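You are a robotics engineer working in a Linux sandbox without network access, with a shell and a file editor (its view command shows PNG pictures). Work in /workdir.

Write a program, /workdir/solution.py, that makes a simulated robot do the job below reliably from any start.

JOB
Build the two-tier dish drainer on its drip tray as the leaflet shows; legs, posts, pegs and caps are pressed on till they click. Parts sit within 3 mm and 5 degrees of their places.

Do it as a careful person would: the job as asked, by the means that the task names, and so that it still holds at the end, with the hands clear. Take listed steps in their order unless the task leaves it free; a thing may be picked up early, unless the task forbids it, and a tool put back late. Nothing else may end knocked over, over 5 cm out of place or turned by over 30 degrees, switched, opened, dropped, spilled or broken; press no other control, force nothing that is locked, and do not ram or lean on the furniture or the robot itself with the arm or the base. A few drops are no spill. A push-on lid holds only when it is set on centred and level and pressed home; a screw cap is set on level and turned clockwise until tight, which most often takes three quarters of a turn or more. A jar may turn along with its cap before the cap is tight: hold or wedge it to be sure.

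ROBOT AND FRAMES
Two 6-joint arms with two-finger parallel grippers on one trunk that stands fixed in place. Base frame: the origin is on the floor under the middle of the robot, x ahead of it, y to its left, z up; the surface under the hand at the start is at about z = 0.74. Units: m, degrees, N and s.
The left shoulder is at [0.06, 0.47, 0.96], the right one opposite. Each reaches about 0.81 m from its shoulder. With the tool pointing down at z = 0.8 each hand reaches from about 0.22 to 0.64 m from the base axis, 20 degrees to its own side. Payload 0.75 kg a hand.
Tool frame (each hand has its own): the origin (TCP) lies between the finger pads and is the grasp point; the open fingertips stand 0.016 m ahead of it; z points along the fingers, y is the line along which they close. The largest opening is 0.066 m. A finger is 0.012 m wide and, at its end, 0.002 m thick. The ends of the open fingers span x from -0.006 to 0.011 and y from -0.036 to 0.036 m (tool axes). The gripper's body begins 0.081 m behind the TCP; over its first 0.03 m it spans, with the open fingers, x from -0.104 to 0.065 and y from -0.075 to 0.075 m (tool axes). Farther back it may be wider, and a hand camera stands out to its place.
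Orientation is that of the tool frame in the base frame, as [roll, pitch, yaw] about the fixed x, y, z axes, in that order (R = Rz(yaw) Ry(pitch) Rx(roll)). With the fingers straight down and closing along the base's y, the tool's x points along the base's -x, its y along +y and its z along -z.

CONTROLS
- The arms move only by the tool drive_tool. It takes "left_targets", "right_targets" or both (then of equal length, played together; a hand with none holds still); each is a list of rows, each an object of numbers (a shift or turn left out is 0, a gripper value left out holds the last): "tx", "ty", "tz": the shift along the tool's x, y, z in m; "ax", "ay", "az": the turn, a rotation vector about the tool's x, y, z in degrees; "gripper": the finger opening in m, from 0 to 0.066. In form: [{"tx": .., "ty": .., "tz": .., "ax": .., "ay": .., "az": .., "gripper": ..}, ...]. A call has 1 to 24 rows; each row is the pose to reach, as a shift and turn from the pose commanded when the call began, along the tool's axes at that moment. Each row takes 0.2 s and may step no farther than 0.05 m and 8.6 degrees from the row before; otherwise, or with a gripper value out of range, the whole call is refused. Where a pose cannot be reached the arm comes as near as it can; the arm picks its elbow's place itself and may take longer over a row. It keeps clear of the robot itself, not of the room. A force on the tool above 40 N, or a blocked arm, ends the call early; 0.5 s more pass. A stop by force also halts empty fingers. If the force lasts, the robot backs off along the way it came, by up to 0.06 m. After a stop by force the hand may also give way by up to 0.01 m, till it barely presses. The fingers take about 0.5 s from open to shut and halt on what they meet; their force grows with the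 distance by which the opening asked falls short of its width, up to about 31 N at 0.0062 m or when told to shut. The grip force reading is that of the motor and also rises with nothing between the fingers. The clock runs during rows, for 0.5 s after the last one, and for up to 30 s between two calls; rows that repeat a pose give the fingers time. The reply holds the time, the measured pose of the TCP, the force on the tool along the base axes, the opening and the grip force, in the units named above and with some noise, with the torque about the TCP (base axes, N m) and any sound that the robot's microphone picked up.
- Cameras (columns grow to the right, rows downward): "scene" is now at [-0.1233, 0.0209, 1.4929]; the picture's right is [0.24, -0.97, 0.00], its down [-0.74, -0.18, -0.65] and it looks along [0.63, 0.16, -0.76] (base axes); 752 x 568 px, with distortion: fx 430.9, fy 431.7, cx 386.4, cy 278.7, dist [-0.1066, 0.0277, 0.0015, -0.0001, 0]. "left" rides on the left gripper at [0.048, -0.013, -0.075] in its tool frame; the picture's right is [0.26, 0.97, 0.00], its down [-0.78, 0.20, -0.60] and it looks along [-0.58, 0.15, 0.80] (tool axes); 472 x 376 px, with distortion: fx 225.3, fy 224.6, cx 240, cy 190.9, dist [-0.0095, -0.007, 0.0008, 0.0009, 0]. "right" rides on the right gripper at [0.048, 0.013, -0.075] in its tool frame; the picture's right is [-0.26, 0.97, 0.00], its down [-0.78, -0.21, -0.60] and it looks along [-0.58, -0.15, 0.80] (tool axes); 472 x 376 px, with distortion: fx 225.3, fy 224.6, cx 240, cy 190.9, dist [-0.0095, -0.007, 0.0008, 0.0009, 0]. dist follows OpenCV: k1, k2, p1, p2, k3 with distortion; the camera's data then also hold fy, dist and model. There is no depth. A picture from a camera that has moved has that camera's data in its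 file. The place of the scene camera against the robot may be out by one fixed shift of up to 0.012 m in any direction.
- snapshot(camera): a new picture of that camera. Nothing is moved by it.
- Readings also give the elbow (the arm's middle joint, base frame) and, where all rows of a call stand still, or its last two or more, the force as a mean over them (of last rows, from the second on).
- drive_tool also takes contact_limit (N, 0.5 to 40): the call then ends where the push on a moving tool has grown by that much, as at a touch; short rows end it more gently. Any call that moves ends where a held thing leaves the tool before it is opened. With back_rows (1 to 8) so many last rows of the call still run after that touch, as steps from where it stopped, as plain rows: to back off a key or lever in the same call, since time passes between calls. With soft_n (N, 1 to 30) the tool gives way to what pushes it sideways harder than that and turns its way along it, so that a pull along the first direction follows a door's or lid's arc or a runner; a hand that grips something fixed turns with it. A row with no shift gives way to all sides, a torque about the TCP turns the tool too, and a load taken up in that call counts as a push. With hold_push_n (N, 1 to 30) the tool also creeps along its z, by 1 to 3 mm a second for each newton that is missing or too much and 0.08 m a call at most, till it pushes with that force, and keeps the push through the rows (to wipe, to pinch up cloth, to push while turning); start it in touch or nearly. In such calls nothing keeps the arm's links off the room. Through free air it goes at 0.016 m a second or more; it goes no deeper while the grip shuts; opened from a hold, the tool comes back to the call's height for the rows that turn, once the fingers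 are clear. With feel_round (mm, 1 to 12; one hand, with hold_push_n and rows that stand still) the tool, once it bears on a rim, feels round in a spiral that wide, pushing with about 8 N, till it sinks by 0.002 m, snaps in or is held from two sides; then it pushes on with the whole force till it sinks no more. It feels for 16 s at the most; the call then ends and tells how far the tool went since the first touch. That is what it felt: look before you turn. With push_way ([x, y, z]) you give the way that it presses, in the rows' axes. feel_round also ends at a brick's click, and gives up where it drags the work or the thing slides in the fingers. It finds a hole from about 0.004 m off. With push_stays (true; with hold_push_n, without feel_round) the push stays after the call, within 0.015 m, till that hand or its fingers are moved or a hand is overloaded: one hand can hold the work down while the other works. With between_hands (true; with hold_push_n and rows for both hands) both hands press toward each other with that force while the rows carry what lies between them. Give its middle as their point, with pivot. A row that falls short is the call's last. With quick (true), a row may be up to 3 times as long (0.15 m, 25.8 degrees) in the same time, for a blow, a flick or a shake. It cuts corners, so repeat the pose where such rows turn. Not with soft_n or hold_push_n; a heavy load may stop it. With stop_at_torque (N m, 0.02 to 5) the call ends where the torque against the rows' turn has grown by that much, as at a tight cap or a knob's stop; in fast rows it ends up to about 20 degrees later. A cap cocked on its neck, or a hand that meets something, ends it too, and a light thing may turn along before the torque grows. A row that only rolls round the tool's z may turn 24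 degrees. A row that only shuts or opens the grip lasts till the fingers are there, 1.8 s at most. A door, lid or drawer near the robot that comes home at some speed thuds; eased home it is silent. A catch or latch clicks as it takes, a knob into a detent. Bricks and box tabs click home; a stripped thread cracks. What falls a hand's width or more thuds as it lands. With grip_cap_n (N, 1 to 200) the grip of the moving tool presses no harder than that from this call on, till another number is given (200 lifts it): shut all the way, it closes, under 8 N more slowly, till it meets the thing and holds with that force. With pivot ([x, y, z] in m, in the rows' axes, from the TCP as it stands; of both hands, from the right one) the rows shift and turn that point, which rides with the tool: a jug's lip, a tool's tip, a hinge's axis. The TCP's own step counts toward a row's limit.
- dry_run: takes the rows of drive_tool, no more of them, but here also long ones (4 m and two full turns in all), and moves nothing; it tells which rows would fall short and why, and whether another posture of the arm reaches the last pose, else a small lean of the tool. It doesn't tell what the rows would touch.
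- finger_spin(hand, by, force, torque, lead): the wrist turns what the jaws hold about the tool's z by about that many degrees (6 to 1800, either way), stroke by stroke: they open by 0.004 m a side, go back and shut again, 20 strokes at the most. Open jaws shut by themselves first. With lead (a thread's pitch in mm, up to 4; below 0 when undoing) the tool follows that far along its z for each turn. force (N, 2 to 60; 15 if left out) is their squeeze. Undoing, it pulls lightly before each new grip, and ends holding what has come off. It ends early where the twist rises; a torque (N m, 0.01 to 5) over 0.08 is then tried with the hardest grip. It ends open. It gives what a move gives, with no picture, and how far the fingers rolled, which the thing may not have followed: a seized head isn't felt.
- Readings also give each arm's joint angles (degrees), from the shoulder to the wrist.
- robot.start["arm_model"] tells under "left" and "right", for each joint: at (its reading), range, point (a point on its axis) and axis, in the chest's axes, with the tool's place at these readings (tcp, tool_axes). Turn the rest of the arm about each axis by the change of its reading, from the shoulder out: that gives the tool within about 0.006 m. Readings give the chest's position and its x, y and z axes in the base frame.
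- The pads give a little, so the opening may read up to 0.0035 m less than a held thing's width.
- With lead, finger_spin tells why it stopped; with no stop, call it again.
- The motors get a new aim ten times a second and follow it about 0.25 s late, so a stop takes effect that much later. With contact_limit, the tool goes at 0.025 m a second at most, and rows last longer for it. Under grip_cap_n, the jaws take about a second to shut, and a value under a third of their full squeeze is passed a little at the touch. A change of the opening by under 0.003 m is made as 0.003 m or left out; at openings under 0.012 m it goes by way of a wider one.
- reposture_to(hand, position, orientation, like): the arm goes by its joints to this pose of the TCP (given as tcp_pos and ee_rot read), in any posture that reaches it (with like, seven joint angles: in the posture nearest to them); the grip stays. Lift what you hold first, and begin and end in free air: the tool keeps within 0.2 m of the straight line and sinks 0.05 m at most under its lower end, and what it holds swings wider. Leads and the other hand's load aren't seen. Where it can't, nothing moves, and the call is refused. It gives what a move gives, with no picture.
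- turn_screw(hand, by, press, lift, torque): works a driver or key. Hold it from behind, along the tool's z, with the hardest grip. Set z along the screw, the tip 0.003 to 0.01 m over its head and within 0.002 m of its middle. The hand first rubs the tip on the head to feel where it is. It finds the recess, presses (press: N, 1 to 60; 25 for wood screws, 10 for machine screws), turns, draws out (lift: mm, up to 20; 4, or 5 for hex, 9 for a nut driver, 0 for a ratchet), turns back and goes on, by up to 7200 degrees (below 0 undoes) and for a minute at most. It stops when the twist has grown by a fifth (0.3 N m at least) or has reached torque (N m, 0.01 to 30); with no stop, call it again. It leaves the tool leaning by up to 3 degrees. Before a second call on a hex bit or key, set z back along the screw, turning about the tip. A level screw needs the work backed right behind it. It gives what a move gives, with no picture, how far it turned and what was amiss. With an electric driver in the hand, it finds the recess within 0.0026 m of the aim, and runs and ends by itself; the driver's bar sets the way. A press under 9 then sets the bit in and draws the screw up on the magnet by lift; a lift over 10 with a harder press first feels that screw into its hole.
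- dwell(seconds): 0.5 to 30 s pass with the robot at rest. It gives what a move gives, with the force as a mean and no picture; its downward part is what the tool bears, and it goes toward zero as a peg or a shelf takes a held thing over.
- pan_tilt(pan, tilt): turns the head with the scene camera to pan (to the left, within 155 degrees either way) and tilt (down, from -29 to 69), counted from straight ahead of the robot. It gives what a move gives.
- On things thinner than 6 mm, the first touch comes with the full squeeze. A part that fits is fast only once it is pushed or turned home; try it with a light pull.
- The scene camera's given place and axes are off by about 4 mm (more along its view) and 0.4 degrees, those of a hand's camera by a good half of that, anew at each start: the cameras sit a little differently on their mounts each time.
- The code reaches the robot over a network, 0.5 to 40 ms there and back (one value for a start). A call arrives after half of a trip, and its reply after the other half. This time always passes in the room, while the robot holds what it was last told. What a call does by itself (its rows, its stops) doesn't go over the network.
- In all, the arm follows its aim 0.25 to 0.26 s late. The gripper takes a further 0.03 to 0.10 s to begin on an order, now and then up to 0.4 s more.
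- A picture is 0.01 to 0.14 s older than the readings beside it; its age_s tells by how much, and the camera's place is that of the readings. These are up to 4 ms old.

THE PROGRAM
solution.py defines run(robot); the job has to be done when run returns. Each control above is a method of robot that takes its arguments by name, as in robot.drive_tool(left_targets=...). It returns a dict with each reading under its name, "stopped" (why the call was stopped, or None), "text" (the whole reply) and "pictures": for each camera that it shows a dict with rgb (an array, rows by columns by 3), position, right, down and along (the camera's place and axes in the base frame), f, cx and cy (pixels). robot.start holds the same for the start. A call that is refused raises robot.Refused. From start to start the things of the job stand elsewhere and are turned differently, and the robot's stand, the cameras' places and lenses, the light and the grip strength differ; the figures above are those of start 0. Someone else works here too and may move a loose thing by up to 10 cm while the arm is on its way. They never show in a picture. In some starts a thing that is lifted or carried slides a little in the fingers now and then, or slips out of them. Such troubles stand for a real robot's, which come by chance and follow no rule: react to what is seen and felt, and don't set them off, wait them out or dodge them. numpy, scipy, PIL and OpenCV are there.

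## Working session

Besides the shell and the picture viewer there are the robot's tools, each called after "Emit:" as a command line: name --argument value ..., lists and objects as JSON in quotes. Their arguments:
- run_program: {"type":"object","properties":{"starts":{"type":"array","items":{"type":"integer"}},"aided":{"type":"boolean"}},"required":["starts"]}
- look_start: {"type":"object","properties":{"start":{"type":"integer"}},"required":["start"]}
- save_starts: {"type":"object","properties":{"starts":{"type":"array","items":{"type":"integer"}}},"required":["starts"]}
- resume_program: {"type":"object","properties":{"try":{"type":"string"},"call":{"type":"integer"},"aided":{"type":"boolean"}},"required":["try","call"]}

Start 0 reads:
time: 0.0
left_tcp_pos: [0.3479, 0.3003, 1.0457]
left_ee_rot: [179.4, -1.0, 179.8]
left_contact_force: [-0.2, 0.5, 0.0]
left_wrist_torque: [0.01, 0.03, -0.02]
left_opening: 0.0659
left_finger_force: 0.1
left_joint angles: [30.6, -4.0, 0.0, 97.4, 0.0, 87.8, 30.3]
left_elbow: [0.0929, 0.45, 1.263]
right_tcp_pos: [0.3462, -0.0635, 1.009]
right_ee_rot: [-178.9, -0.8, -179.6]
right_contact_force: [1.1, -0.2, -0.6]
right_wrist_torque: [0.05, -0.03, -0.01]
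right_opening: 0.0659
right_finger_force: 0.0
right_joint angles: [54.8, 30.3, 0.0, 56.0, 0.1, 95.2, 54.4]
right_elbow: [0.177, -0.3039, 1.1888]
chest position: [0.0, -0.0002, 0.96]
chest axes: [[1.0, 0.0, 0.0], [0.0, 1.0, 0.0], [0.0, 0.0, 1.0]]
head pan, tilt: [14.0, 49.4]
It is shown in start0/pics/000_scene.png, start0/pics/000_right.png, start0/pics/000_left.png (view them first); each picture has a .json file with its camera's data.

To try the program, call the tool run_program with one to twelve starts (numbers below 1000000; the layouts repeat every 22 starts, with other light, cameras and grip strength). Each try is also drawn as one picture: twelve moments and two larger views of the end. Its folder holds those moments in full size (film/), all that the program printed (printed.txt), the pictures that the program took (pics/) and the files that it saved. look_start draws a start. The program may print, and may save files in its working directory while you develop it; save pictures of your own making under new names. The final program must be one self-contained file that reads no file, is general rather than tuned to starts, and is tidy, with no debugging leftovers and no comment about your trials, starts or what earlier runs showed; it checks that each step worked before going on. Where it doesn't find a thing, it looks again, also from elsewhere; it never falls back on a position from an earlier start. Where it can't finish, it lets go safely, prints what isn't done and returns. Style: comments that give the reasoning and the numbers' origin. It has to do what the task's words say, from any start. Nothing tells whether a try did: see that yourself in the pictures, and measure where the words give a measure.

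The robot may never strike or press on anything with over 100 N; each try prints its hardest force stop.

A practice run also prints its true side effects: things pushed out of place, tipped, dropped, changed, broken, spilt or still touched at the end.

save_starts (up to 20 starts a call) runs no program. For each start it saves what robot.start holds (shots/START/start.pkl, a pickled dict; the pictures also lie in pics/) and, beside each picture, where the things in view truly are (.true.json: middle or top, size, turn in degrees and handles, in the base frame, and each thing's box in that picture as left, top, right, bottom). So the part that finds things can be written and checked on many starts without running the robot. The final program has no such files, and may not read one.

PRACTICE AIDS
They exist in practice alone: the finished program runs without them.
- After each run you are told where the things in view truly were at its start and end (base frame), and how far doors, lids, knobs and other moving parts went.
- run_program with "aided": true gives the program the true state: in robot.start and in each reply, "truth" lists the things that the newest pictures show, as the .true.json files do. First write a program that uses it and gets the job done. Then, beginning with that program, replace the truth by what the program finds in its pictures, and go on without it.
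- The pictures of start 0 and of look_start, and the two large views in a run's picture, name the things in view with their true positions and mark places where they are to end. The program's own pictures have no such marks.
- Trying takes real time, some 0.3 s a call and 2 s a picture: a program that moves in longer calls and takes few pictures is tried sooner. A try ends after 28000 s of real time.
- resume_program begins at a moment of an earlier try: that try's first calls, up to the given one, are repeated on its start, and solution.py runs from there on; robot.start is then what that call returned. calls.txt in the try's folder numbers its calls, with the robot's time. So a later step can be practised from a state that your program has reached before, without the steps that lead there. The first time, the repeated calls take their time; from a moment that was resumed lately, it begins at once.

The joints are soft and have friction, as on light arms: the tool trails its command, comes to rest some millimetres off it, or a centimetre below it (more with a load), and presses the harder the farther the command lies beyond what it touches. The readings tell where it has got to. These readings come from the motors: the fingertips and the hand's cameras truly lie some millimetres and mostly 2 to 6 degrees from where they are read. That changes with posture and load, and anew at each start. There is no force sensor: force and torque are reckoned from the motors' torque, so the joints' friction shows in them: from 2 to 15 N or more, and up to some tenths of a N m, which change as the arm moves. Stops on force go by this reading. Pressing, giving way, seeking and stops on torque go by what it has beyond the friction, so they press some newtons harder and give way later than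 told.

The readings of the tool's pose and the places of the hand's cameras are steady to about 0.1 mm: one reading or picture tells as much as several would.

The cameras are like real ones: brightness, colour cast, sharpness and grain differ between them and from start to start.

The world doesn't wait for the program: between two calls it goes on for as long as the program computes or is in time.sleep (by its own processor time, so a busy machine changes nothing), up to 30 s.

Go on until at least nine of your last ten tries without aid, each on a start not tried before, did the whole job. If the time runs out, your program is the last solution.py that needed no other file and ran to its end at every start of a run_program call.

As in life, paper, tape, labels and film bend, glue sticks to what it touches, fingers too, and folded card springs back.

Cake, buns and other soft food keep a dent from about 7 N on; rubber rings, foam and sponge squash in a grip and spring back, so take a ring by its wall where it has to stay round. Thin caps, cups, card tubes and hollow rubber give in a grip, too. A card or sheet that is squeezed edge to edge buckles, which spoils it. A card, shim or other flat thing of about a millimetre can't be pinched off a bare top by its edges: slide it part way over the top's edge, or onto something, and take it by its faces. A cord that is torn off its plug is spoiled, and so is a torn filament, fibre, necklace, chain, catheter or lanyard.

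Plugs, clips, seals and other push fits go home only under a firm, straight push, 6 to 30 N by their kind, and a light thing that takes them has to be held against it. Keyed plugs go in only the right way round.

```bash
cd /workdir; ls -laR . | head -50; cat start0/pics/*.json; nproc; free -g
```

```text
.:
total 16
drwxr-xr-x  4 agent agent 4096 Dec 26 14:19 .
drwxr-xr-x 22 root  root  4096 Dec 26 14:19 ..
drwxr-xr-x  2 agent agent 4096 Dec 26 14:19 pics
drwxr-xr-x  3 agent agent 4096 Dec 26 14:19 start0

./pics:
total 8
drwxr-xr-x 2 agent agent 4096 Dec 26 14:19 .
drwxr-xr-x 4 agent agent 4096 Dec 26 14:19 ..

./start0:
total 12
drwxr-xr-x 3 agent agent 4096 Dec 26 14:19 .
drwxr-xr-x 4 agent agent 4096 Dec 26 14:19 ..
drwxr-xr-x 2 agent agent 4096 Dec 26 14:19 pics

./start0/pics:
total 1092
drwxr-xr-x 2 agent agent   4096 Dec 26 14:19 .
drwxr-xr-x 3 agent agent   4096 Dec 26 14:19 ..
-rw-r--r-- 1 agent agent    274 Jan  1  1970 000_left.json
-rw-r--r-- 1 agent agent 255949 Jan  1  1970 000_left.png
-rw-r--r-- 1 agent agent    278 Jan  1  1970 000_right.json
-rw-r--r-- 1 agent agent 244922 Jan  1  1970 000_right.png
-rw-r--r-- 1 agent agent    276 Jan  1  1970 000_scene.json
-rw-r--r-- 1 agent agent 591540 Jan  1  1970 000_scene.png
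{"position": [0.3009, 0.2868, 1.1215], "right": [-0.2527, 0.9674, 0.0161], "down": [0.7857, 0.1955, 0.5869], "along": [0.5647, 0.161, -0.8095], "f": 225.3, "cx": 240.0, "cy": 190.9, "fy": 224.6, "dist": [-0.0095, -0.007, 0.0008, 0.0009, 0], "model": "radial", "age_s": 0.05}{"position": [0.299, -0.0503, 1.0836], "right": [0.2493, 0.9682, -0.0213], "down": [0.7849, -0.1892, 0.5899], "along": [0.5671, -0.1638, -0.8072], "f": 225.3, "cx": 240.0, "cy": 190.9, "fy": 224.6, "dist": [-0.0095, -0.007, 0.0008, 0.0009, 0], "model": "radial", "age_s": 0.055}{"position": [-0.1233, 0.0209, 1.4929], "right": [0.2419, -0.9703, 0.0], "down": [-0.7364, -0.1836, -0.6511], "along": [0.6318, 0.1575, -0.759], "f": 430.9, "cx": 386.4, "cy": 278.7, "fy": 431.7, "dist": [-0.1066, 0.0277, 0.0015, -0.0001, 0], "model": "radial", "age_s": 0.04}2
               total        used        free      shared  buff/cache   available
Mem:               3           0           3           0           0           3
Swap:              0           0           0
```

View /workdir/start0/pics/000_scene.png

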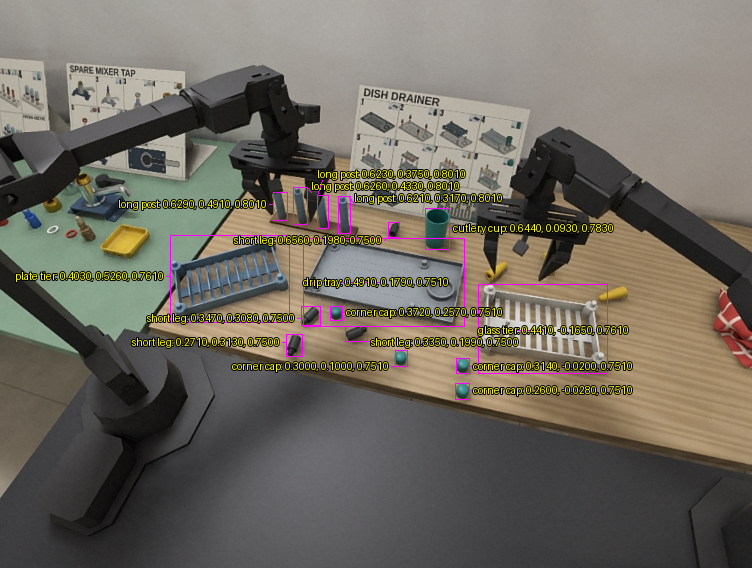

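View /workdir/start0/pics/000_right.png

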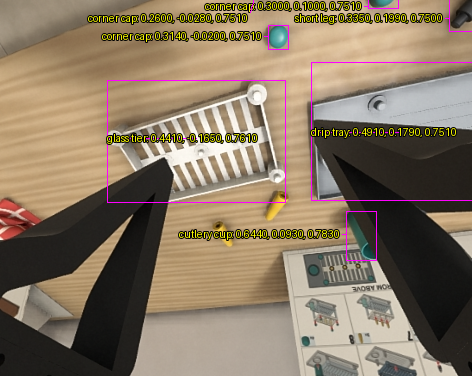

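View /workdir/start0/pics/000_left.png

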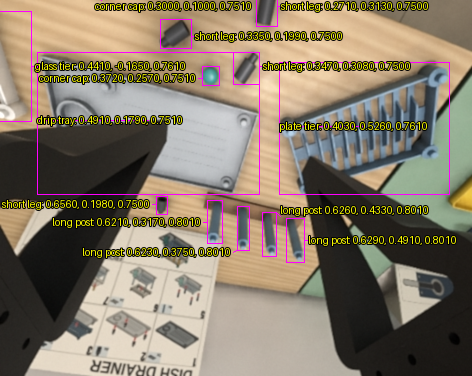

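Emit:
save_starts --starts '[0,1,2,3,4,5,6,7,8,9,10,11,12,13,14,15,16,17,18,19]'

```text
shots/0: start.pkl, pics/000_scene.true.json, pics/000_right.true.json, pics/000_left.true.json
shots/1: start.pkl, pics/000_scene.true.json, pics/000_right.true.json, pics/000_left.true.json
shots/2: start.pkl, pics/000_scene.true.json, pics/000_right.true.json, pics/000_left.true.json
shots/3: start.pkl, pics/000_scene.true.json, pics/000_right.true.json, pics/000_left.true.json
shots/4: start.pkl, pics/000_scene.true.json, pics/000_right.true.json, pics/000_left.true.json
shots/5: start.pkl, pics/000_scene.true.json, pics/000_right.true.json, pics/000_left.true.json
shots/6: start.pkl, pics/000_scene.true.json, pics/000_right.true.json, pics/000_left.true.json
shots/7: start.pkl, pics/000_scene.true.json, pics/000_right.true.json, pics/000_left.true.json
shots/8: start.pkl, pics/000_scene.true.json, pics/000_right.true.json, pics/000_left.true.json
shots/9: start.pkl, pics/000_scene.true.json, pics/000_right.true.json, pics/000_left.true.json
shots/10: start.pkl, pics/000_scene.true.json, pics/000_right.true.json, pics/000_left.true.json
shots/11: start.pkl, pics/000_scene.true.json, pics/000_right.true.json, pics/000_left.true.json
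shots/12: start.pkl, pics/000_scene.true.json, pics/000_right.true.json, pics/000_left.true.json
shots/13: start.pkl, pics/000_scene.true.json, pics/000_right.true.json, pics/000_left.true.json
shots/14: start.pkl, pics/000_scene.true.json, pics/000_right.true.json, pics/000_left.true.json
shots/15: start.pkl, pics/000_scene.true.json, pics/000_right.true.json, pics/000_left.true.json
shots/16: start.pkl, pics/000_scene.true.json, pics/000_right.true.json, pics/000_left.true.json
shots/17: start.pkl, pics/000_scene.true.json, pics/000_right.true.json, pics/000_left.true.json
shots/18: start.pkl, pics/000_scene.true.json, pics/000_right.true.json, pics/000_left.true.json
shots/19: start.pkl, pics/000_scene.true.json, pics/000_right.true.json, pics/000_left.true.json
```

Emit:
save_starts --starts '[20,21]'

```text
shots/20: start.pkl, pics/000_scene.true.json, pics/000_right.true.json, pics/000_left.true.json
shots/21: start.pkl, pics/000_scene.true.json, pics/000_right.true.json, pics/000_left.true.json
```

```bash
cd /workdir; ls -R shots/0; cat shots/0/pics/000_scene.true.json; echo; python3 -c "
import pickle
d=pickle.load(open('shots/0/start.pkl','rb'))
for k,v in d.items():
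    if k=='pictures':
        for c,p in v.items(): print(c,{a:(b.shape if hasattr(b,'shape') and b.size>10 else b) for a,b in p.items()})
    else: print(k,':',v)
"; python3 --version; python3 -c "import cv2,scipy,numpy;print(cv2.__version__,scipy.__version__,numpy.__version__)"; pip list 2>/dev/null
```

```text
shots/0:
pics
start.pkl

shots/0/pics:
000_left.json
000_left.png
000_left.true.json
000_right.json
000_right.png
000_right.true.json
000_scene.json
000_scene.png
000_scene.true.json
{"time_s": 0.0, "things": [{"name": "drip tray", "centre": [0.491, 0.179, 0.751], "size": [0.33, 0.172, 0.022], "yaw": -91.0, "tilt": 0, "foot_top_z": [0.74, 0.762], "box": [303, 238, 464, 326]}, {"name": "cutlery cup", "centre": [0.644, 0.093, 0.783], "size": [0.055, 0.054, 0.085], "yaw": 125.0, "tilt": 0, "foot_top_z": [0.74, 0.825], "box": [425, 208, 449, 249]}, {"name": "plate tier", "centre": [0.403, 0.526, 0.761], "size": [0.246, 0.156, 0.042], "yaw": 126.0, "tilt": 0, "foot_top_z": [0.74, 0.782], "box": [170, 235, 289, 322]}, {"name": "glass tier", "centre": [0.441, -0.165, 0.761], "size": [0.246, 0.156, 0.042], "yaw": -87.0, "tilt": 0, "foot_top_z": [0.74, 0.782], "box": [478, 284, 607, 373]}, {"name": "short leg", "centre": [0.656, 0.198, 0.75], "size": [0.021, 0.021, 0.042], "yaw": 177.0, "tilt": 90, "foot_top_z": [0.74, 0.761], "box": [388, 222, 399, 237]}, {"name": "long post", "centre": [0.629, 0.491, 0.801], "size": [0.021, 0.021, 0.107], "yaw": -92.0, "tilt": 0, "foot_top_z": [0.748, 0.855], "box": [273, 192, 287, 220]}, {"name": "corner cap", "centre": [0.3, 0.1, 0.751], "size": [0.024, 0.024, 0.021], "yaw": 44.0, "tilt": 0, "foot_top_z": [0.74, 0.761], "box": [395, 350, 407, 366]}, {"name": "short leg", "centre": [0.335, 0.199, 0.75], "size": [0.021, 0.021, 0.042],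 "yaw": 133.0, "tilt": 90, "foot_top_z": [0.74, 0.761], "box": [345, 326, 367, 341]}, {"name": "long post", "centre": [0.626, 0.433, 0.801], "size": [0.021, 0.021, 0.107], "yaw": -92.0, "tilt": 0, "foot_top_z": [0.748, 0.855], "box": [293, 187, 307, 224]}, {"name": "corner cap", "centre": [0.372, 0.257, 0.751], "size": [0.024, 0.024, 0.021], "yaw": -95.0, "tilt": 0, "foot_top_z": [0.74, 0.761], "box": [330, 306, 342, 320]}, {"name": "short leg", "centre": [0.271, 0.313, 0.75], "size": [0.021, 0.021, 0.042], "yaw": 4.0, "tilt": 90, "foot_top_z": [0.74, 0.761], "box": [286, 334, 302, 356]}, {"name": "long post", "centre": [0.623, 0.375, 0.801], "size": [0.021, 0.021, 0.107], "yaw": -92.0, "tilt": 0, "foot_top_z": [0.748, 0.855], "box": [317, 195, 328, 228]}, {"name": "corner cap", "centre": [0.314, -0.02, 0.751], "size": [0.024, 0.024, 0.021], "yaw": -174.0, "tilt": 0, "foot_top_z": [0.74, 0.761], "box": [456, 358, 469, 373]}, {"name": "short leg", "centre": [0.347, 0.308, 0.75], "size": [0.021, 0.021, 0.042], "yaw": -21.0, "tilt": 90, "foot_top_z": [0.74, 0.761], "box": [301, 306, 320, 325]}, {"name": "long post", "centre": [0.621, 0.317, 0.801], "size": [0.021, 0.021, 0.107], "yaw": -92.0, "tilt": 0, "foot_top_z": [0.748, 0.855], "box": [338, 196, 350, 233]}, {"name": "corner cap", "centre": [0.26, -0.028, 0.751], "size": [0.024, 0.024, 0.021], "yaw": -169.0, "tilt": 0, "foot_top_z": [0.74, 0.761], "box": [455, 383, 469, 399]}]}
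stopped : None
text : time: 0.0
left_tcp_pos: [0.3479, 0.3003, 1.0457]
left_ee_rot: [179.4, -1.0, 179.8]
left_contact_force: [-0.2, 0.5, 0.0]
left_wrist_torque: [0.01, 0.03, -0.02]
left_opening: 0.0659
left_finger_force: 0.1
left_joint angles: [30.6, -4.0, 0.0, 97.4, 0.0, 87.8, 30.3]
left_elbow: [0.0929, 0.45, 1.263]
right_tcp_pos: [0.3462, -0.0635, 1.009]
right_ee_rot: [-178.9, -0.8, -179.6]
right_contact_force: [1.1, -0.2, -0.6]
right_wrist_torque: [0.05, -0.03, -0.01]
right_opening: 0.0659
right_finger_force: 0.0
right_joint angles: [54.8, 30.3, 0.0, 56.0, 0.1, 95.2, 54.4]
right_elbow: [0.177, -0.3039, 1.1888]
chest position: [0.0, -0.0002, 0.96]
chest axes: [[1.0, 0.0, 0.0], [0.0, 1.0, 0.0], [0.0, 0.0, 1.0]]
head pan, tilt: [14.0, 49.4]
time : 0.0
left_tcp_pos : [0.3479, 0.3003, 1.0457]
left_ee_rot : [179.4, -1.0, 179.8]
left_contact_force : [-0.2, 0.5, 0.0]
left_wrist_torque : [0.01, 0.03, -0.02]
left_opening : 0.0659
left_finger_force : 0.1
left_joint angles : [30.6, -4.0, 0.0, 97.4, 0.0, 87.8, 30.3]
left_elbow : [0.0929, 0.45, 1.263]
right_tcp_pos : [0.3462, -0.0635, 1.009]
right_ee_rot : [-178.9, -0.8, -179.6]
right_contact_force : [1.1, -0.2, -0.6]
right_wrist_torque : [0.05, -0.03, -0.01]
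right_opening : 0.0659
right_finger_force : 0.0
right_joint angles : [54.8, 30.3, 0.0, 56.0, 0.1, 95.2, 54.4]
right_elbow : [0.177, -0.3039, 1.1888]
chest position : [0.0, -0.0002, 0.96]
chest axes : [[1.0, 0.0, 0.0], [0.0, 1.0, 0.0], [0.0, 0.0, 1.0]]
head pan, tilt : [14.0, 49.4]
scene {'position': array([-0.1233,  0.0209,  1.4929]), 'right': array([ 0.2419, -0.9703,  0.    ]), 'down': array([-0.7364, -0.1836, -0.6511]), 'along': array([ 0.6318,  0.1575, -0.759 ]), 'f': 430.9, 'cx': 386.4, 'cy': 278.7, 'fy': 431.7, 'dist': array([-1.066e-01,  2.770e-02,  1.500e-03, -1.000e-04,  0.000e+00]), 'model': 'radial', 'age_s': 0.04, 'rgb': (568, 752, 3)}
right {'position': array([ 0.299 , -0.0503,  1.0836]), 'right': array([ 0.2493,  0.9682, -0.0213]), 'down': array([ 0.7849, -0.1892,  0.5899]), 'along': array([ 0.5671, -0.1638, -0.8072]), 'f': 225.3, 'cx': 240.0, 'cy': 190.9, 'fy': 224.6, 'dist': array([-0.0095, -0.007 ,  0.0008,  0.0009,  0.    ]), 'model': 'radial', 'age_s': 0.055, 'rgb': (376, 472, 3)}
left {'position': array([0.3009, 0.2868, 1.1215]), 'right': array([-0.2527,  0.9674,  0.0161]), 'down': array([0.7857, 0.1955, 0.5869]), 'along': array([ 0.5647,  0.161 , -0.8095]), 'f': 225.3, 'cx': 240.0, 'cy': 190.9, 'fy': 224.6, 'dist': array([-0.0095, -0.007 ,  0.0008,  0.0009,  0.    ]), 'model': 'radial', 'age_s': 0.05, 'rgb': (376, 472, 3)}
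arm_model : {'left': {'at': [30.55, -3.96, 0.0, 97.36, -0.04, 87.8, 30.28], 'range': [[-175.0, 175.0], [-104.0, 70.0], [0.0, 0.0], [2.0, 178.0], [-175.0, 175.0], [-105.0, 126.0], [-175.0, 175.0]], 'point': [[0.06, 0.47, -0.048], [0.06, 0.47, 0.0], [0.06, 0.47, 0.0], [0.0933, 0.4503, 0.3034], [0.2652, 0.3489, 0.2915], [0.3512, 0.2981, 0.2856], [0.3494, 0.2993, 0.1809]], 'axis': [[0.0, 0.0, -1.0], [0.5083, 0.8612, 0.0], [0.0, 0.0, 0.0], [0.5083, 0.8612, 0.0], [-0.8597, 0.5074, 0.0592], [0.5084, 0.8611, 0.0008], [0.0176, -0.0113, 0.9998]], 'slides': [False, False, False, False, False, False, False], 'tcp': [0.3478, 0.3004, 0.0859], 'tool_axes': [[-0.9999, 0.0039, 0.0169], [0.0041, 0.9999, 0.0112], [-0.0168, 0.0113, -0.9998]]}, 'right': {'at': [54.84, 30.27, 0.0, 56.01, 0.08, 95.15, 54.44], 'range': [[-175.0, 175.0], [-104.0, 70.0], [0.0, 0.0], [2.0, 178.0], [-175.0, 175.0], [-105.0, 126.0], [-175.0, 175.0]], 'point': [[0.06, -0.47, -0.0481], [0.06, -0.47, 0.0], [0.06, -0.47, 0.0], [0.1767, -0.3043, 0.2291], [0.2916, -0.1411, 0.2421], [0.3491, -0.0596, 0.2485], [0.3474, -0.0616, 0.1438]], 'axis': [[0.0, 0.0, 1.0], [-0.8176, 0.5758, 0.0], [0.0, 0.0, 0.0], [-0.8176, 0.5758, 0.0], [0.5746, 0.8159, 0.0649], [-0.8176, 0.5757, 0.0013], [-0.0155, -0.0197, -0.9997]], 'slides': [False, False, False, False, False, False, False], 'tcp': [0.3461, -0.0635, 0.0489], 'tool_axes': [[-0.9999, -0.0063, 0.0148], [-0.0066, 0.9998, -0.0196], [-0.0147, -0.0197, -0.9997]]}}
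Python 3.13.15
4.12.0 1.16.1 2.3.5
```

View /workdir/shots/0/pics/000_scene.png

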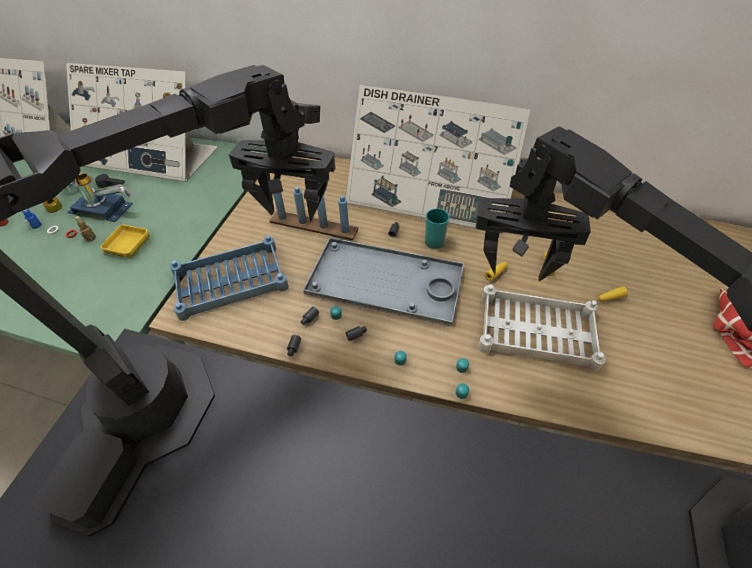

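```bash
cd /workdir; cat > tools_truth.py <<'E'
import json,sys
for s in range(22):
    seen={}
    for c in ('scene','left','right'):
        for t in json.load(open(f'shots/{s}/pics/000_{c}.true.json'))['things']:
            seen[(t['name'],tuple(t['centre']))]=t
    print('--- start',s)
    for k in sorted(seen):
        t=seen[k]; print('  ',t['name'],t['centre'],t['size'],t['yaw'],t['tilt'],{a:b for a,b in t.items() if a not in('name','centre','size','yaw','tilt','box','foot_top_z')})
E
python3 tools_truth.py | head -150
python3 -c "
from PIL import Image
for g in range(0,22,6):
    W=Image.new('RGB',(752*2,568*3))
    for i in range(6):
        if g+i<22: W.paste(Image.open(f'shots/{g+i}/pics/000_scene.png'),((i%2)*752,(i//2)*568))
    W.save(f'/tmp/m{g}.png')
"
```

```text
--- start 0
   corner cap [0.26, -0.028, 0.751] [0.024, 0.024, 0.021] -169.0 0 {}
   corner cap [0.3, 0.1, 0.751] [0.024, 0.024, 0.021] 44.0 0 {}
   corner cap [0.314, -0.02, 0.751] [0.024, 0.024, 0.021] -174.0 0 {}
   corner cap [0.372, 0.257, 0.751] [0.024, 0.024, 0.021] -95.0 0 {}
   cutlery cup [0.644, 0.093, 0.783] [0.055, 0.054, 0.085] 125.0 0 {}
   drip tray [0.491, 0.179, 0.751] [0.33, 0.172, 0.022] -91.0 0 {}
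   glass tier [0.441, -0.165, 0.761] [0.246, 0.156, 0.042] -87.0 0 {}
   long post [0.621, 0.317, 0.801] [0.021, 0.021, 0.107] -92.0 0 {}
   long post [0.623, 0.375, 0.801] [0.021, 0.021, 0.107] -92.0 0 {}
   long post [0.626, 0.433, 0.801] [0.021, 0.021, 0.107] -92.0 0 {}
   long post [0.629, 0.491, 0.801] [0.021, 0.021, 0.107] -92.0 0 {}
   plate tier [0.403, 0.526, 0.761] [0.246, 0.156, 0.042] 126.0 0 {}
   short leg [0.271, 0.313, 0.75] [0.021, 0.021, 0.042] 4.0 90 {}
   short leg [0.335, 0.199, 0.75] [0.021, 0.021, 0.042] 133.0 90 {}
   short leg [0.347, 0.308, 0.75] [0.021, 0.021, 0.042] -21.0 90 {}
   short leg [0.656, 0.198, 0.75] [0.021, 0.021, 0.042] 177.0 90 {}
--- start 1
   corner cap [0.292, 0.042, 0.751] [0.024, 0.024, 0.021] 72.0 0 {}
   corner cap [0.351, -0.134, 0.751] [0.024, 0.024, 0.021] 37.0 0 {}
   corner cap [0.586, -0.363, 0.751] [0.024, 0.024, 0.021] -35.0 0 {}
   corner cap [0.668, -0.136, 0.751] [0.024, 0.024, 0.021] -166.0 0 {}
   cutlery cup [0.729, -0.276, 0.783] [0.055, 0.054, 0.085] 9.0 0 {}
   drip tray [0.507, -0.033, 0.751] [0.33, 0.172, 0.022] -92.0 0 {}
   glass tier [0.58, -0.55, 0.761] [0.246, 0.156, 0.042] -10.0 0 {}
   long post [0.604, 0.396, 0.801] [0.021, 0.021, 0.107] -89.0 0 {}
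   long post [0.605, 0.338, 0.801] [0.021, 0.021, 0.107] -89.0 0 {}
   long post [0.606, 0.222, 0.801] [0.021, 0.021, 0.107] -89.0 0 {}
   long post [0.606, 0.28, 0.801] [0.021, 0.021, 0.107] -89.0 0 {}
   plate tier [0.406, 0.343, 0.761] [0.246, 0.156, 0.042] 22.0 0 {}
   short leg [0.31, -0.01, 0.75] [0.021, 0.021, 0.042] -10.0 90 {}
   short leg [0.313, 0.166, 0.75] [0.021, 0.021, 0.042] 22.0 90 {}
   short leg [0.506, 0.184, 0.75] [0.021, 0.021, 0.042] -68.0 90 {}
   short leg [0.64, 0.067, 0.75] [0.021, 0.021, 0.042] -161.0 90 {}
--- start 2
   corner cap [0.264, 0.189, 0.751] [0.024, 0.024, 0.021] -162.0 0 {}
   corner cap [0.285, 0.031, 0.751] [0.024, 0.024, 0.021] -131.0 0 {}
   corner cap [0.317, -0.121, 0.751] [0.024, 0.024, 0.021] -169.0 0 {}
   corner cap [0.348, -0.167, 0.751] [0.024, 0.024, 0.021] -80.0 0 {}
   cutlery cup [0.623, -0.184, 0.783] [0.055, 0.054, 0.085] -49.0 0 {}
   drip tray [0.458, 0.064, 0.751] [0.33, 0.172, 0.022] -92.0 0 {}
   glass tier [0.477, -0.282, 0.761] [0.246, 0.156, 0.042] -91.0 0 {}
   long post [0.639, 0.294, 0.801] [0.021, 0.021, 0.107] -96.0 0 {}
   long post [0.645, 0.351, 0.801] [0.021, 0.021, 0.107] -96.0 0 {}
   long post [0.651, 0.409, 0.801] [0.021, 0.021, 0.107] -96.0 0 {}
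   long post [0.656, 0.467, 0.801] [0.021, 0.021, 0.107] -96.0 0 {}
   plate tier [0.405, 0.412, 0.761] [0.246, 0.156, 0.042] 12.0 0 {}
   short leg [0.279, -0.052, 0.75] [0.021, 0.021, 0.042] -163.0 90 {}
   short leg [0.295, 0.105, 0.75] [0.021, 0.021, 0.042] 44.0 90 {}
   short leg [0.323, 0.251, 0.75] [0.021, 0.021, 0.042] -43.0 90 {}
   short leg [0.616, 0.065, 0.75] [0.021, 0.021, 0.042] 6.0 90 {}
--- start 3
   corner cap [0.325, -0.155, 0.751] [0.024, 0.024, 0.021] -109.0 0 {}
   corner cap [0.41, -0.37, 0.751] [0.024, 0.024, 0.021] 146.0 0 {}
   corner cap [0.578, -0.265, 0.751] [0.024, 0.024, 0.021] 180.0 0 {}
   corner cap [0.648, -0.052, 0.751] [0.024, 0.024, 0.021] -34.0 0 {}
   cutlery cup [0.661, -0.331, 0.783] [0.055, 0.054, 0.085] 60.0 0 {}
   drip tray [0.49, -0.03, 0.751] [0.33, 0.172, 0.022] -90.0 0 {}
   glass tier [0.599, -0.536, 0.761] [0.246, 0.156, 0.042] -1.0 0 {}
   long post [0.593, 0.212, 0.801] [0.021, 0.021, 0.107] -102.0 0 {}
   long post [0.605, 0.268, 0.801] [0.021, 0.021, 0.107] -102.0 0 {}
   long post [0.618, 0.325, 0.801] [0.021, 0.021, 0.107] -102.0 0 {}
   long post [0.63, 0.382, 0.801] [0.021, 0.021, 0.107] -102.0 0 {}
   plate tier [0.442, 0.294, 0.761] [0.246, 0.156, 0.042] -93.0 0 {}
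   short leg [0.28, 0.167, 0.75] [0.021, 0.021, 0.042] -66.0 90 {}
   short leg [0.296, -0.022, 0.75] [0.021, 0.021, 0.042] -161.0 90 {}
   short leg [0.305, 0.28, 0.75] [0.021, 0.021, 0.042] -175.0 90 {}
   short leg [0.337, 0.117, 0.75] [0.021, 0.021, 0.042] -81.0 90 {}
--- start 4
   corner cap [0.309, 0.036, 0.751] [0.024, 0.024, 0.021] -60.0 0 {}
   corner cap [0.33, -0.194, 0.751] [0.024, 0.024, 0.021] -148.0 0 {}
   corner cap [0.368, -0.029, 0.751] [0.024, 0.024, 0.021] -168.0 0 {}
   corner cap [0.637, -0.041, 0.751] [0.024, 0.024, 0.021] 50.0 0 {}
   cutlery cup [0.52, -0.505, 0.783] [0.055, 0.054, 0.085] -85.0 0 {}
   drip tray [0.491, 0.034, 0.751] [0.33, 0.172, 0.022] -91.0 0 {}
   glass tier [0.44, -0.302, 0.761] [0.246, 0.156, 0.042] -90.0 0 {}
   long post [0.495, 0.428, 0.801] [0.021, 0.021, 0.107] -59.0 0 {}
   long post [0.525, 0.379, 0.801] [0.021, 0.021, 0.107] -59.0 0 {}
   long post [0.555, 0.329, 0.801] [0.021, 0.021, 0.107] -59.0 0 {}
   long post [0.585, 0.279, 0.801] [0.021, 0.021, 0.107] -59.0 0 {}
   plate tier [0.349, 0.346, 0.761] [0.246, 0.156, 0.042] -89.0 0 {}
   short leg [0.264, 0.112, 0.75] [0.021, 0.021, 0.042] -101.0 90 {}
   short leg [0.295, -0.075, 0.75] [0.021, 0.021, 0.042] 16.0 90 {}
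   short leg [0.332, 0.162, 0.75] [0.021, 0.021, 0.042] 52.0 90 {}
   short leg [0.354, -0.15, 0.75] [0.021, 0.021, 0.042] 174.0 90 {}
--- start 5
   corner cap [0.287, 0.163, 0.751] [0.024, 0.024, 0.021] 36.0 0 {}
   corner cap [0.296, 0.015, 0.751] [0.024, 0.024, 0.021] 67.0 0 {}
   corner cap [0.314, -0.395, 0.751] [0.024, 0.024, 0.021] -145.0 0 {}
   corner cap [0.324, 0.07, 0.751] [0.024, 0.024, 0.021] -169.0 0 {}
   cutlery cup [0.629, -0.325, 0.783] [0.055, 0.054, 0.085] 170.0 0 {}
   drip tray [0.491, -0.032, 0.751] [0.33, 0.172, 0.022] -94.0 0 {}
   glass tier [0.455, -0.367, 0.761] [0.246, 0.156, 0.042] -77.0 0 {}
   long post [0.648, 0.187, 0.801] [0.021, 0.021, 0.107] -91.0 0 {}
   long post [0.649, 0.245, 0.801] [0.021, 0.021, 0.107] -91.0 0 {}
   long post [0.65, 0.303, 0.801] [0.021, 0.021, 0.107] -91.0 0 {}
   long post [0.651, 0.361, 0.801] [0.021, 0.021, 0.107] -91.0 0 {}
   plate tier [0.406, 0.298, 0.761] [0.246, 0.156, 0.042] -85.0 0 {}
   short leg [0.283, -0.102, 0.75] [0.021, 0.021, 0.042] -76.0 90 {}
   short leg [0.304, -0.204, 0.75] [0.021, 0.021, 0.042] -62.0 90 {}
   short leg [0.318, -0.038, 0.75] [0.021, 0.021, 0.042] 138.0 90 {}
   short leg [0.585, 0.227, 0.75] [0.021, 0.021, 0.042] -122.0 90 {}
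--- start 6
   corner cap [0.287, -0.128, 0.751] [0.024, 0.024, 0.021] 152.0 0 {}
   corner cap [0.331, -0.073, 0.751] [0.024, 0.024, 0.021] -94.0 0 {}
   corner cap [0.344, -0.391, 0.751] [0.024, 0.024, 0.021] -142.0 0 {}
   corner cap [0.351, -0.127, 0.751] [0.024, 0.024, 0.021] -95.0 0 {}
   cutlery cup [0.633, -0.183, 0.783] [0.055, 0.054, 0.085] 112.0 0 {}
   drip tray [0.484, -0.135, 0.751] [0.33, 0.172, 0.022] -93.0 0 {}
   glass tier [0.483, -0.499, 0.761] [0.246, 0.156, 0.042] -92.0 0 {}
   long post [0.634, 0.283, 0.801] [0.021, 0.021, 0.107] -86.0 0 {}
   long post [0.639, 0.225, 0.801] [0.021, 0.021, 0.107] -86.0 0 {}
   long post [0.643, 0.168, 0.801] [0.021, 0.021, 0.107] -86.0 0 {}
   long post [0.648, 0.11, 0.801] [0.021, 0.021, 0.107] -86.0 0 {}
   plate tier [0.457, 0.174, 0.761] [0.246, 0.156, 0.042] -90.0 0 {}
   short leg [0.308, 0.19, 0.75] [0.021, 0.021, 0.042] -166.0 90 {}
   short leg [0.309, -0.27, 0.75] [0.021, 0.021, 0.042] 167.0 90 {}
   short leg [0.33, -0.027, 0.75] [0.021, 0.021, 0.042] 178.0 90 {}
   short leg [0.334, 0.04, 0.75] [0.021, 0.021, 0.042] 142.0 90 {}
--- start 7
   corner cap [0.315, -0.289, 0.751] [0.024, 0.024, 0.021] -63.0 0 {}
   corner cap [0.319, -0.337, 0.751] [0.024, 0.024, 0.021] -39.0 0 {}
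   corner cap [0.348, -0.117, 0.751] [0.024, 0.024, 0.021] 91.0 0 {}
   corner cap [0.363, -0.287, 0.751] [0.024, 0.024, 0.021] 13.0 0 {}
   cutlery cup [0.62, -0.477, 0.783] [0.055, 0.054, 0.085] 87.0 0 {}
   drip tray [0.49, -0.13, 0.751] [0.33, 0.172, 0.022] -90.0 0 {}
   glass tier [0.391, -0.55, 0.761] [0.246, 0.156, 0.042] -131.0 0 {}
   long post [0.639, 0.194, 0.801] [0.021, 0.021, 0.107] -89.0 0 {}
   long post [0.64, 0.136, 0.801] [0.021, 0.021, 0.107] -89.0 0 {}
   long post [0.641, 0.02, 0.801] [0.021, 0.021, 0.107] -89.0 0 {}
   long post [0.641, 0.078, 0.801] [0.021, 0.021, 0.107] -89.0 0 {}
   plate tier [0.344, 0.243, 0.761] [0.246, 0.156, 0.042] 126.0 0 {}
   short leg [0.276, -0.105, 0.75] [0.021, 0.021, 0.042] 84.0 90 {}
   short leg [0.344, -0.045, 0.75] [0.021, 0.021, 0.042] 26.0 90 {}
   short leg [0.368, 0.059, 0.75] [0.021, 0.021, 0.042] 108.0 90 {}
   short leg [0.641, -0.136, 0.75] [0.021, 0.021, 0.042] -171.0 90 {}
--- start 8
   corner cap [0.282, -0.13, 0.751] [0.024, 0.024, 0.021] 94.0 0 {}
   corner cap [0.334, -0.189, 0.751] [0.024, 0.024, 0.021] 3.0 0 {}
   corner cap [0.365, 0.141, 0.751] [0.024, 0.024, 0.021] -125.0 0 {}
   corner cap [0.456, -0.135, 0.751] [0.024, 0.024, 0.021] 147.0 0 {}
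   cutlery cup [0.576, -0.351, 0.783] [0.055, 0.054, 0.085] -180.0 0 {}
   drip tray [0.513, 0.076, 0.751] [0.33, 0.172, 0.022] -91.0 0 {}
   glass tier [0.396, -0.369, 0.761] [0.246, 0.156, 0.042] 117.0 0 {}
   long post [0.568, 0.467, 0.801] [0.021, 0.021, 0.107] -83.0 0 {}
   long post [0.575, 0.41, 0.801] [0.021, 0.021, 0.107] -83.0 0 {}
   long post [0.582, 0.352, 0.801] [0.021, 0.021, 0.107] -83.0 0 {}
   long post [0.589, 0.294, 0.801] [0.021, 0.021, 0.107] -83.0 0 {}
   plate tier [0.44, 0.392, 0.761] [0.246, 0.156, 0.042] -90.0 0 {}
   short leg [0.292, 0.139, 0.75] [0.021, 0.021, 0.042] 94.0 90 {}
```

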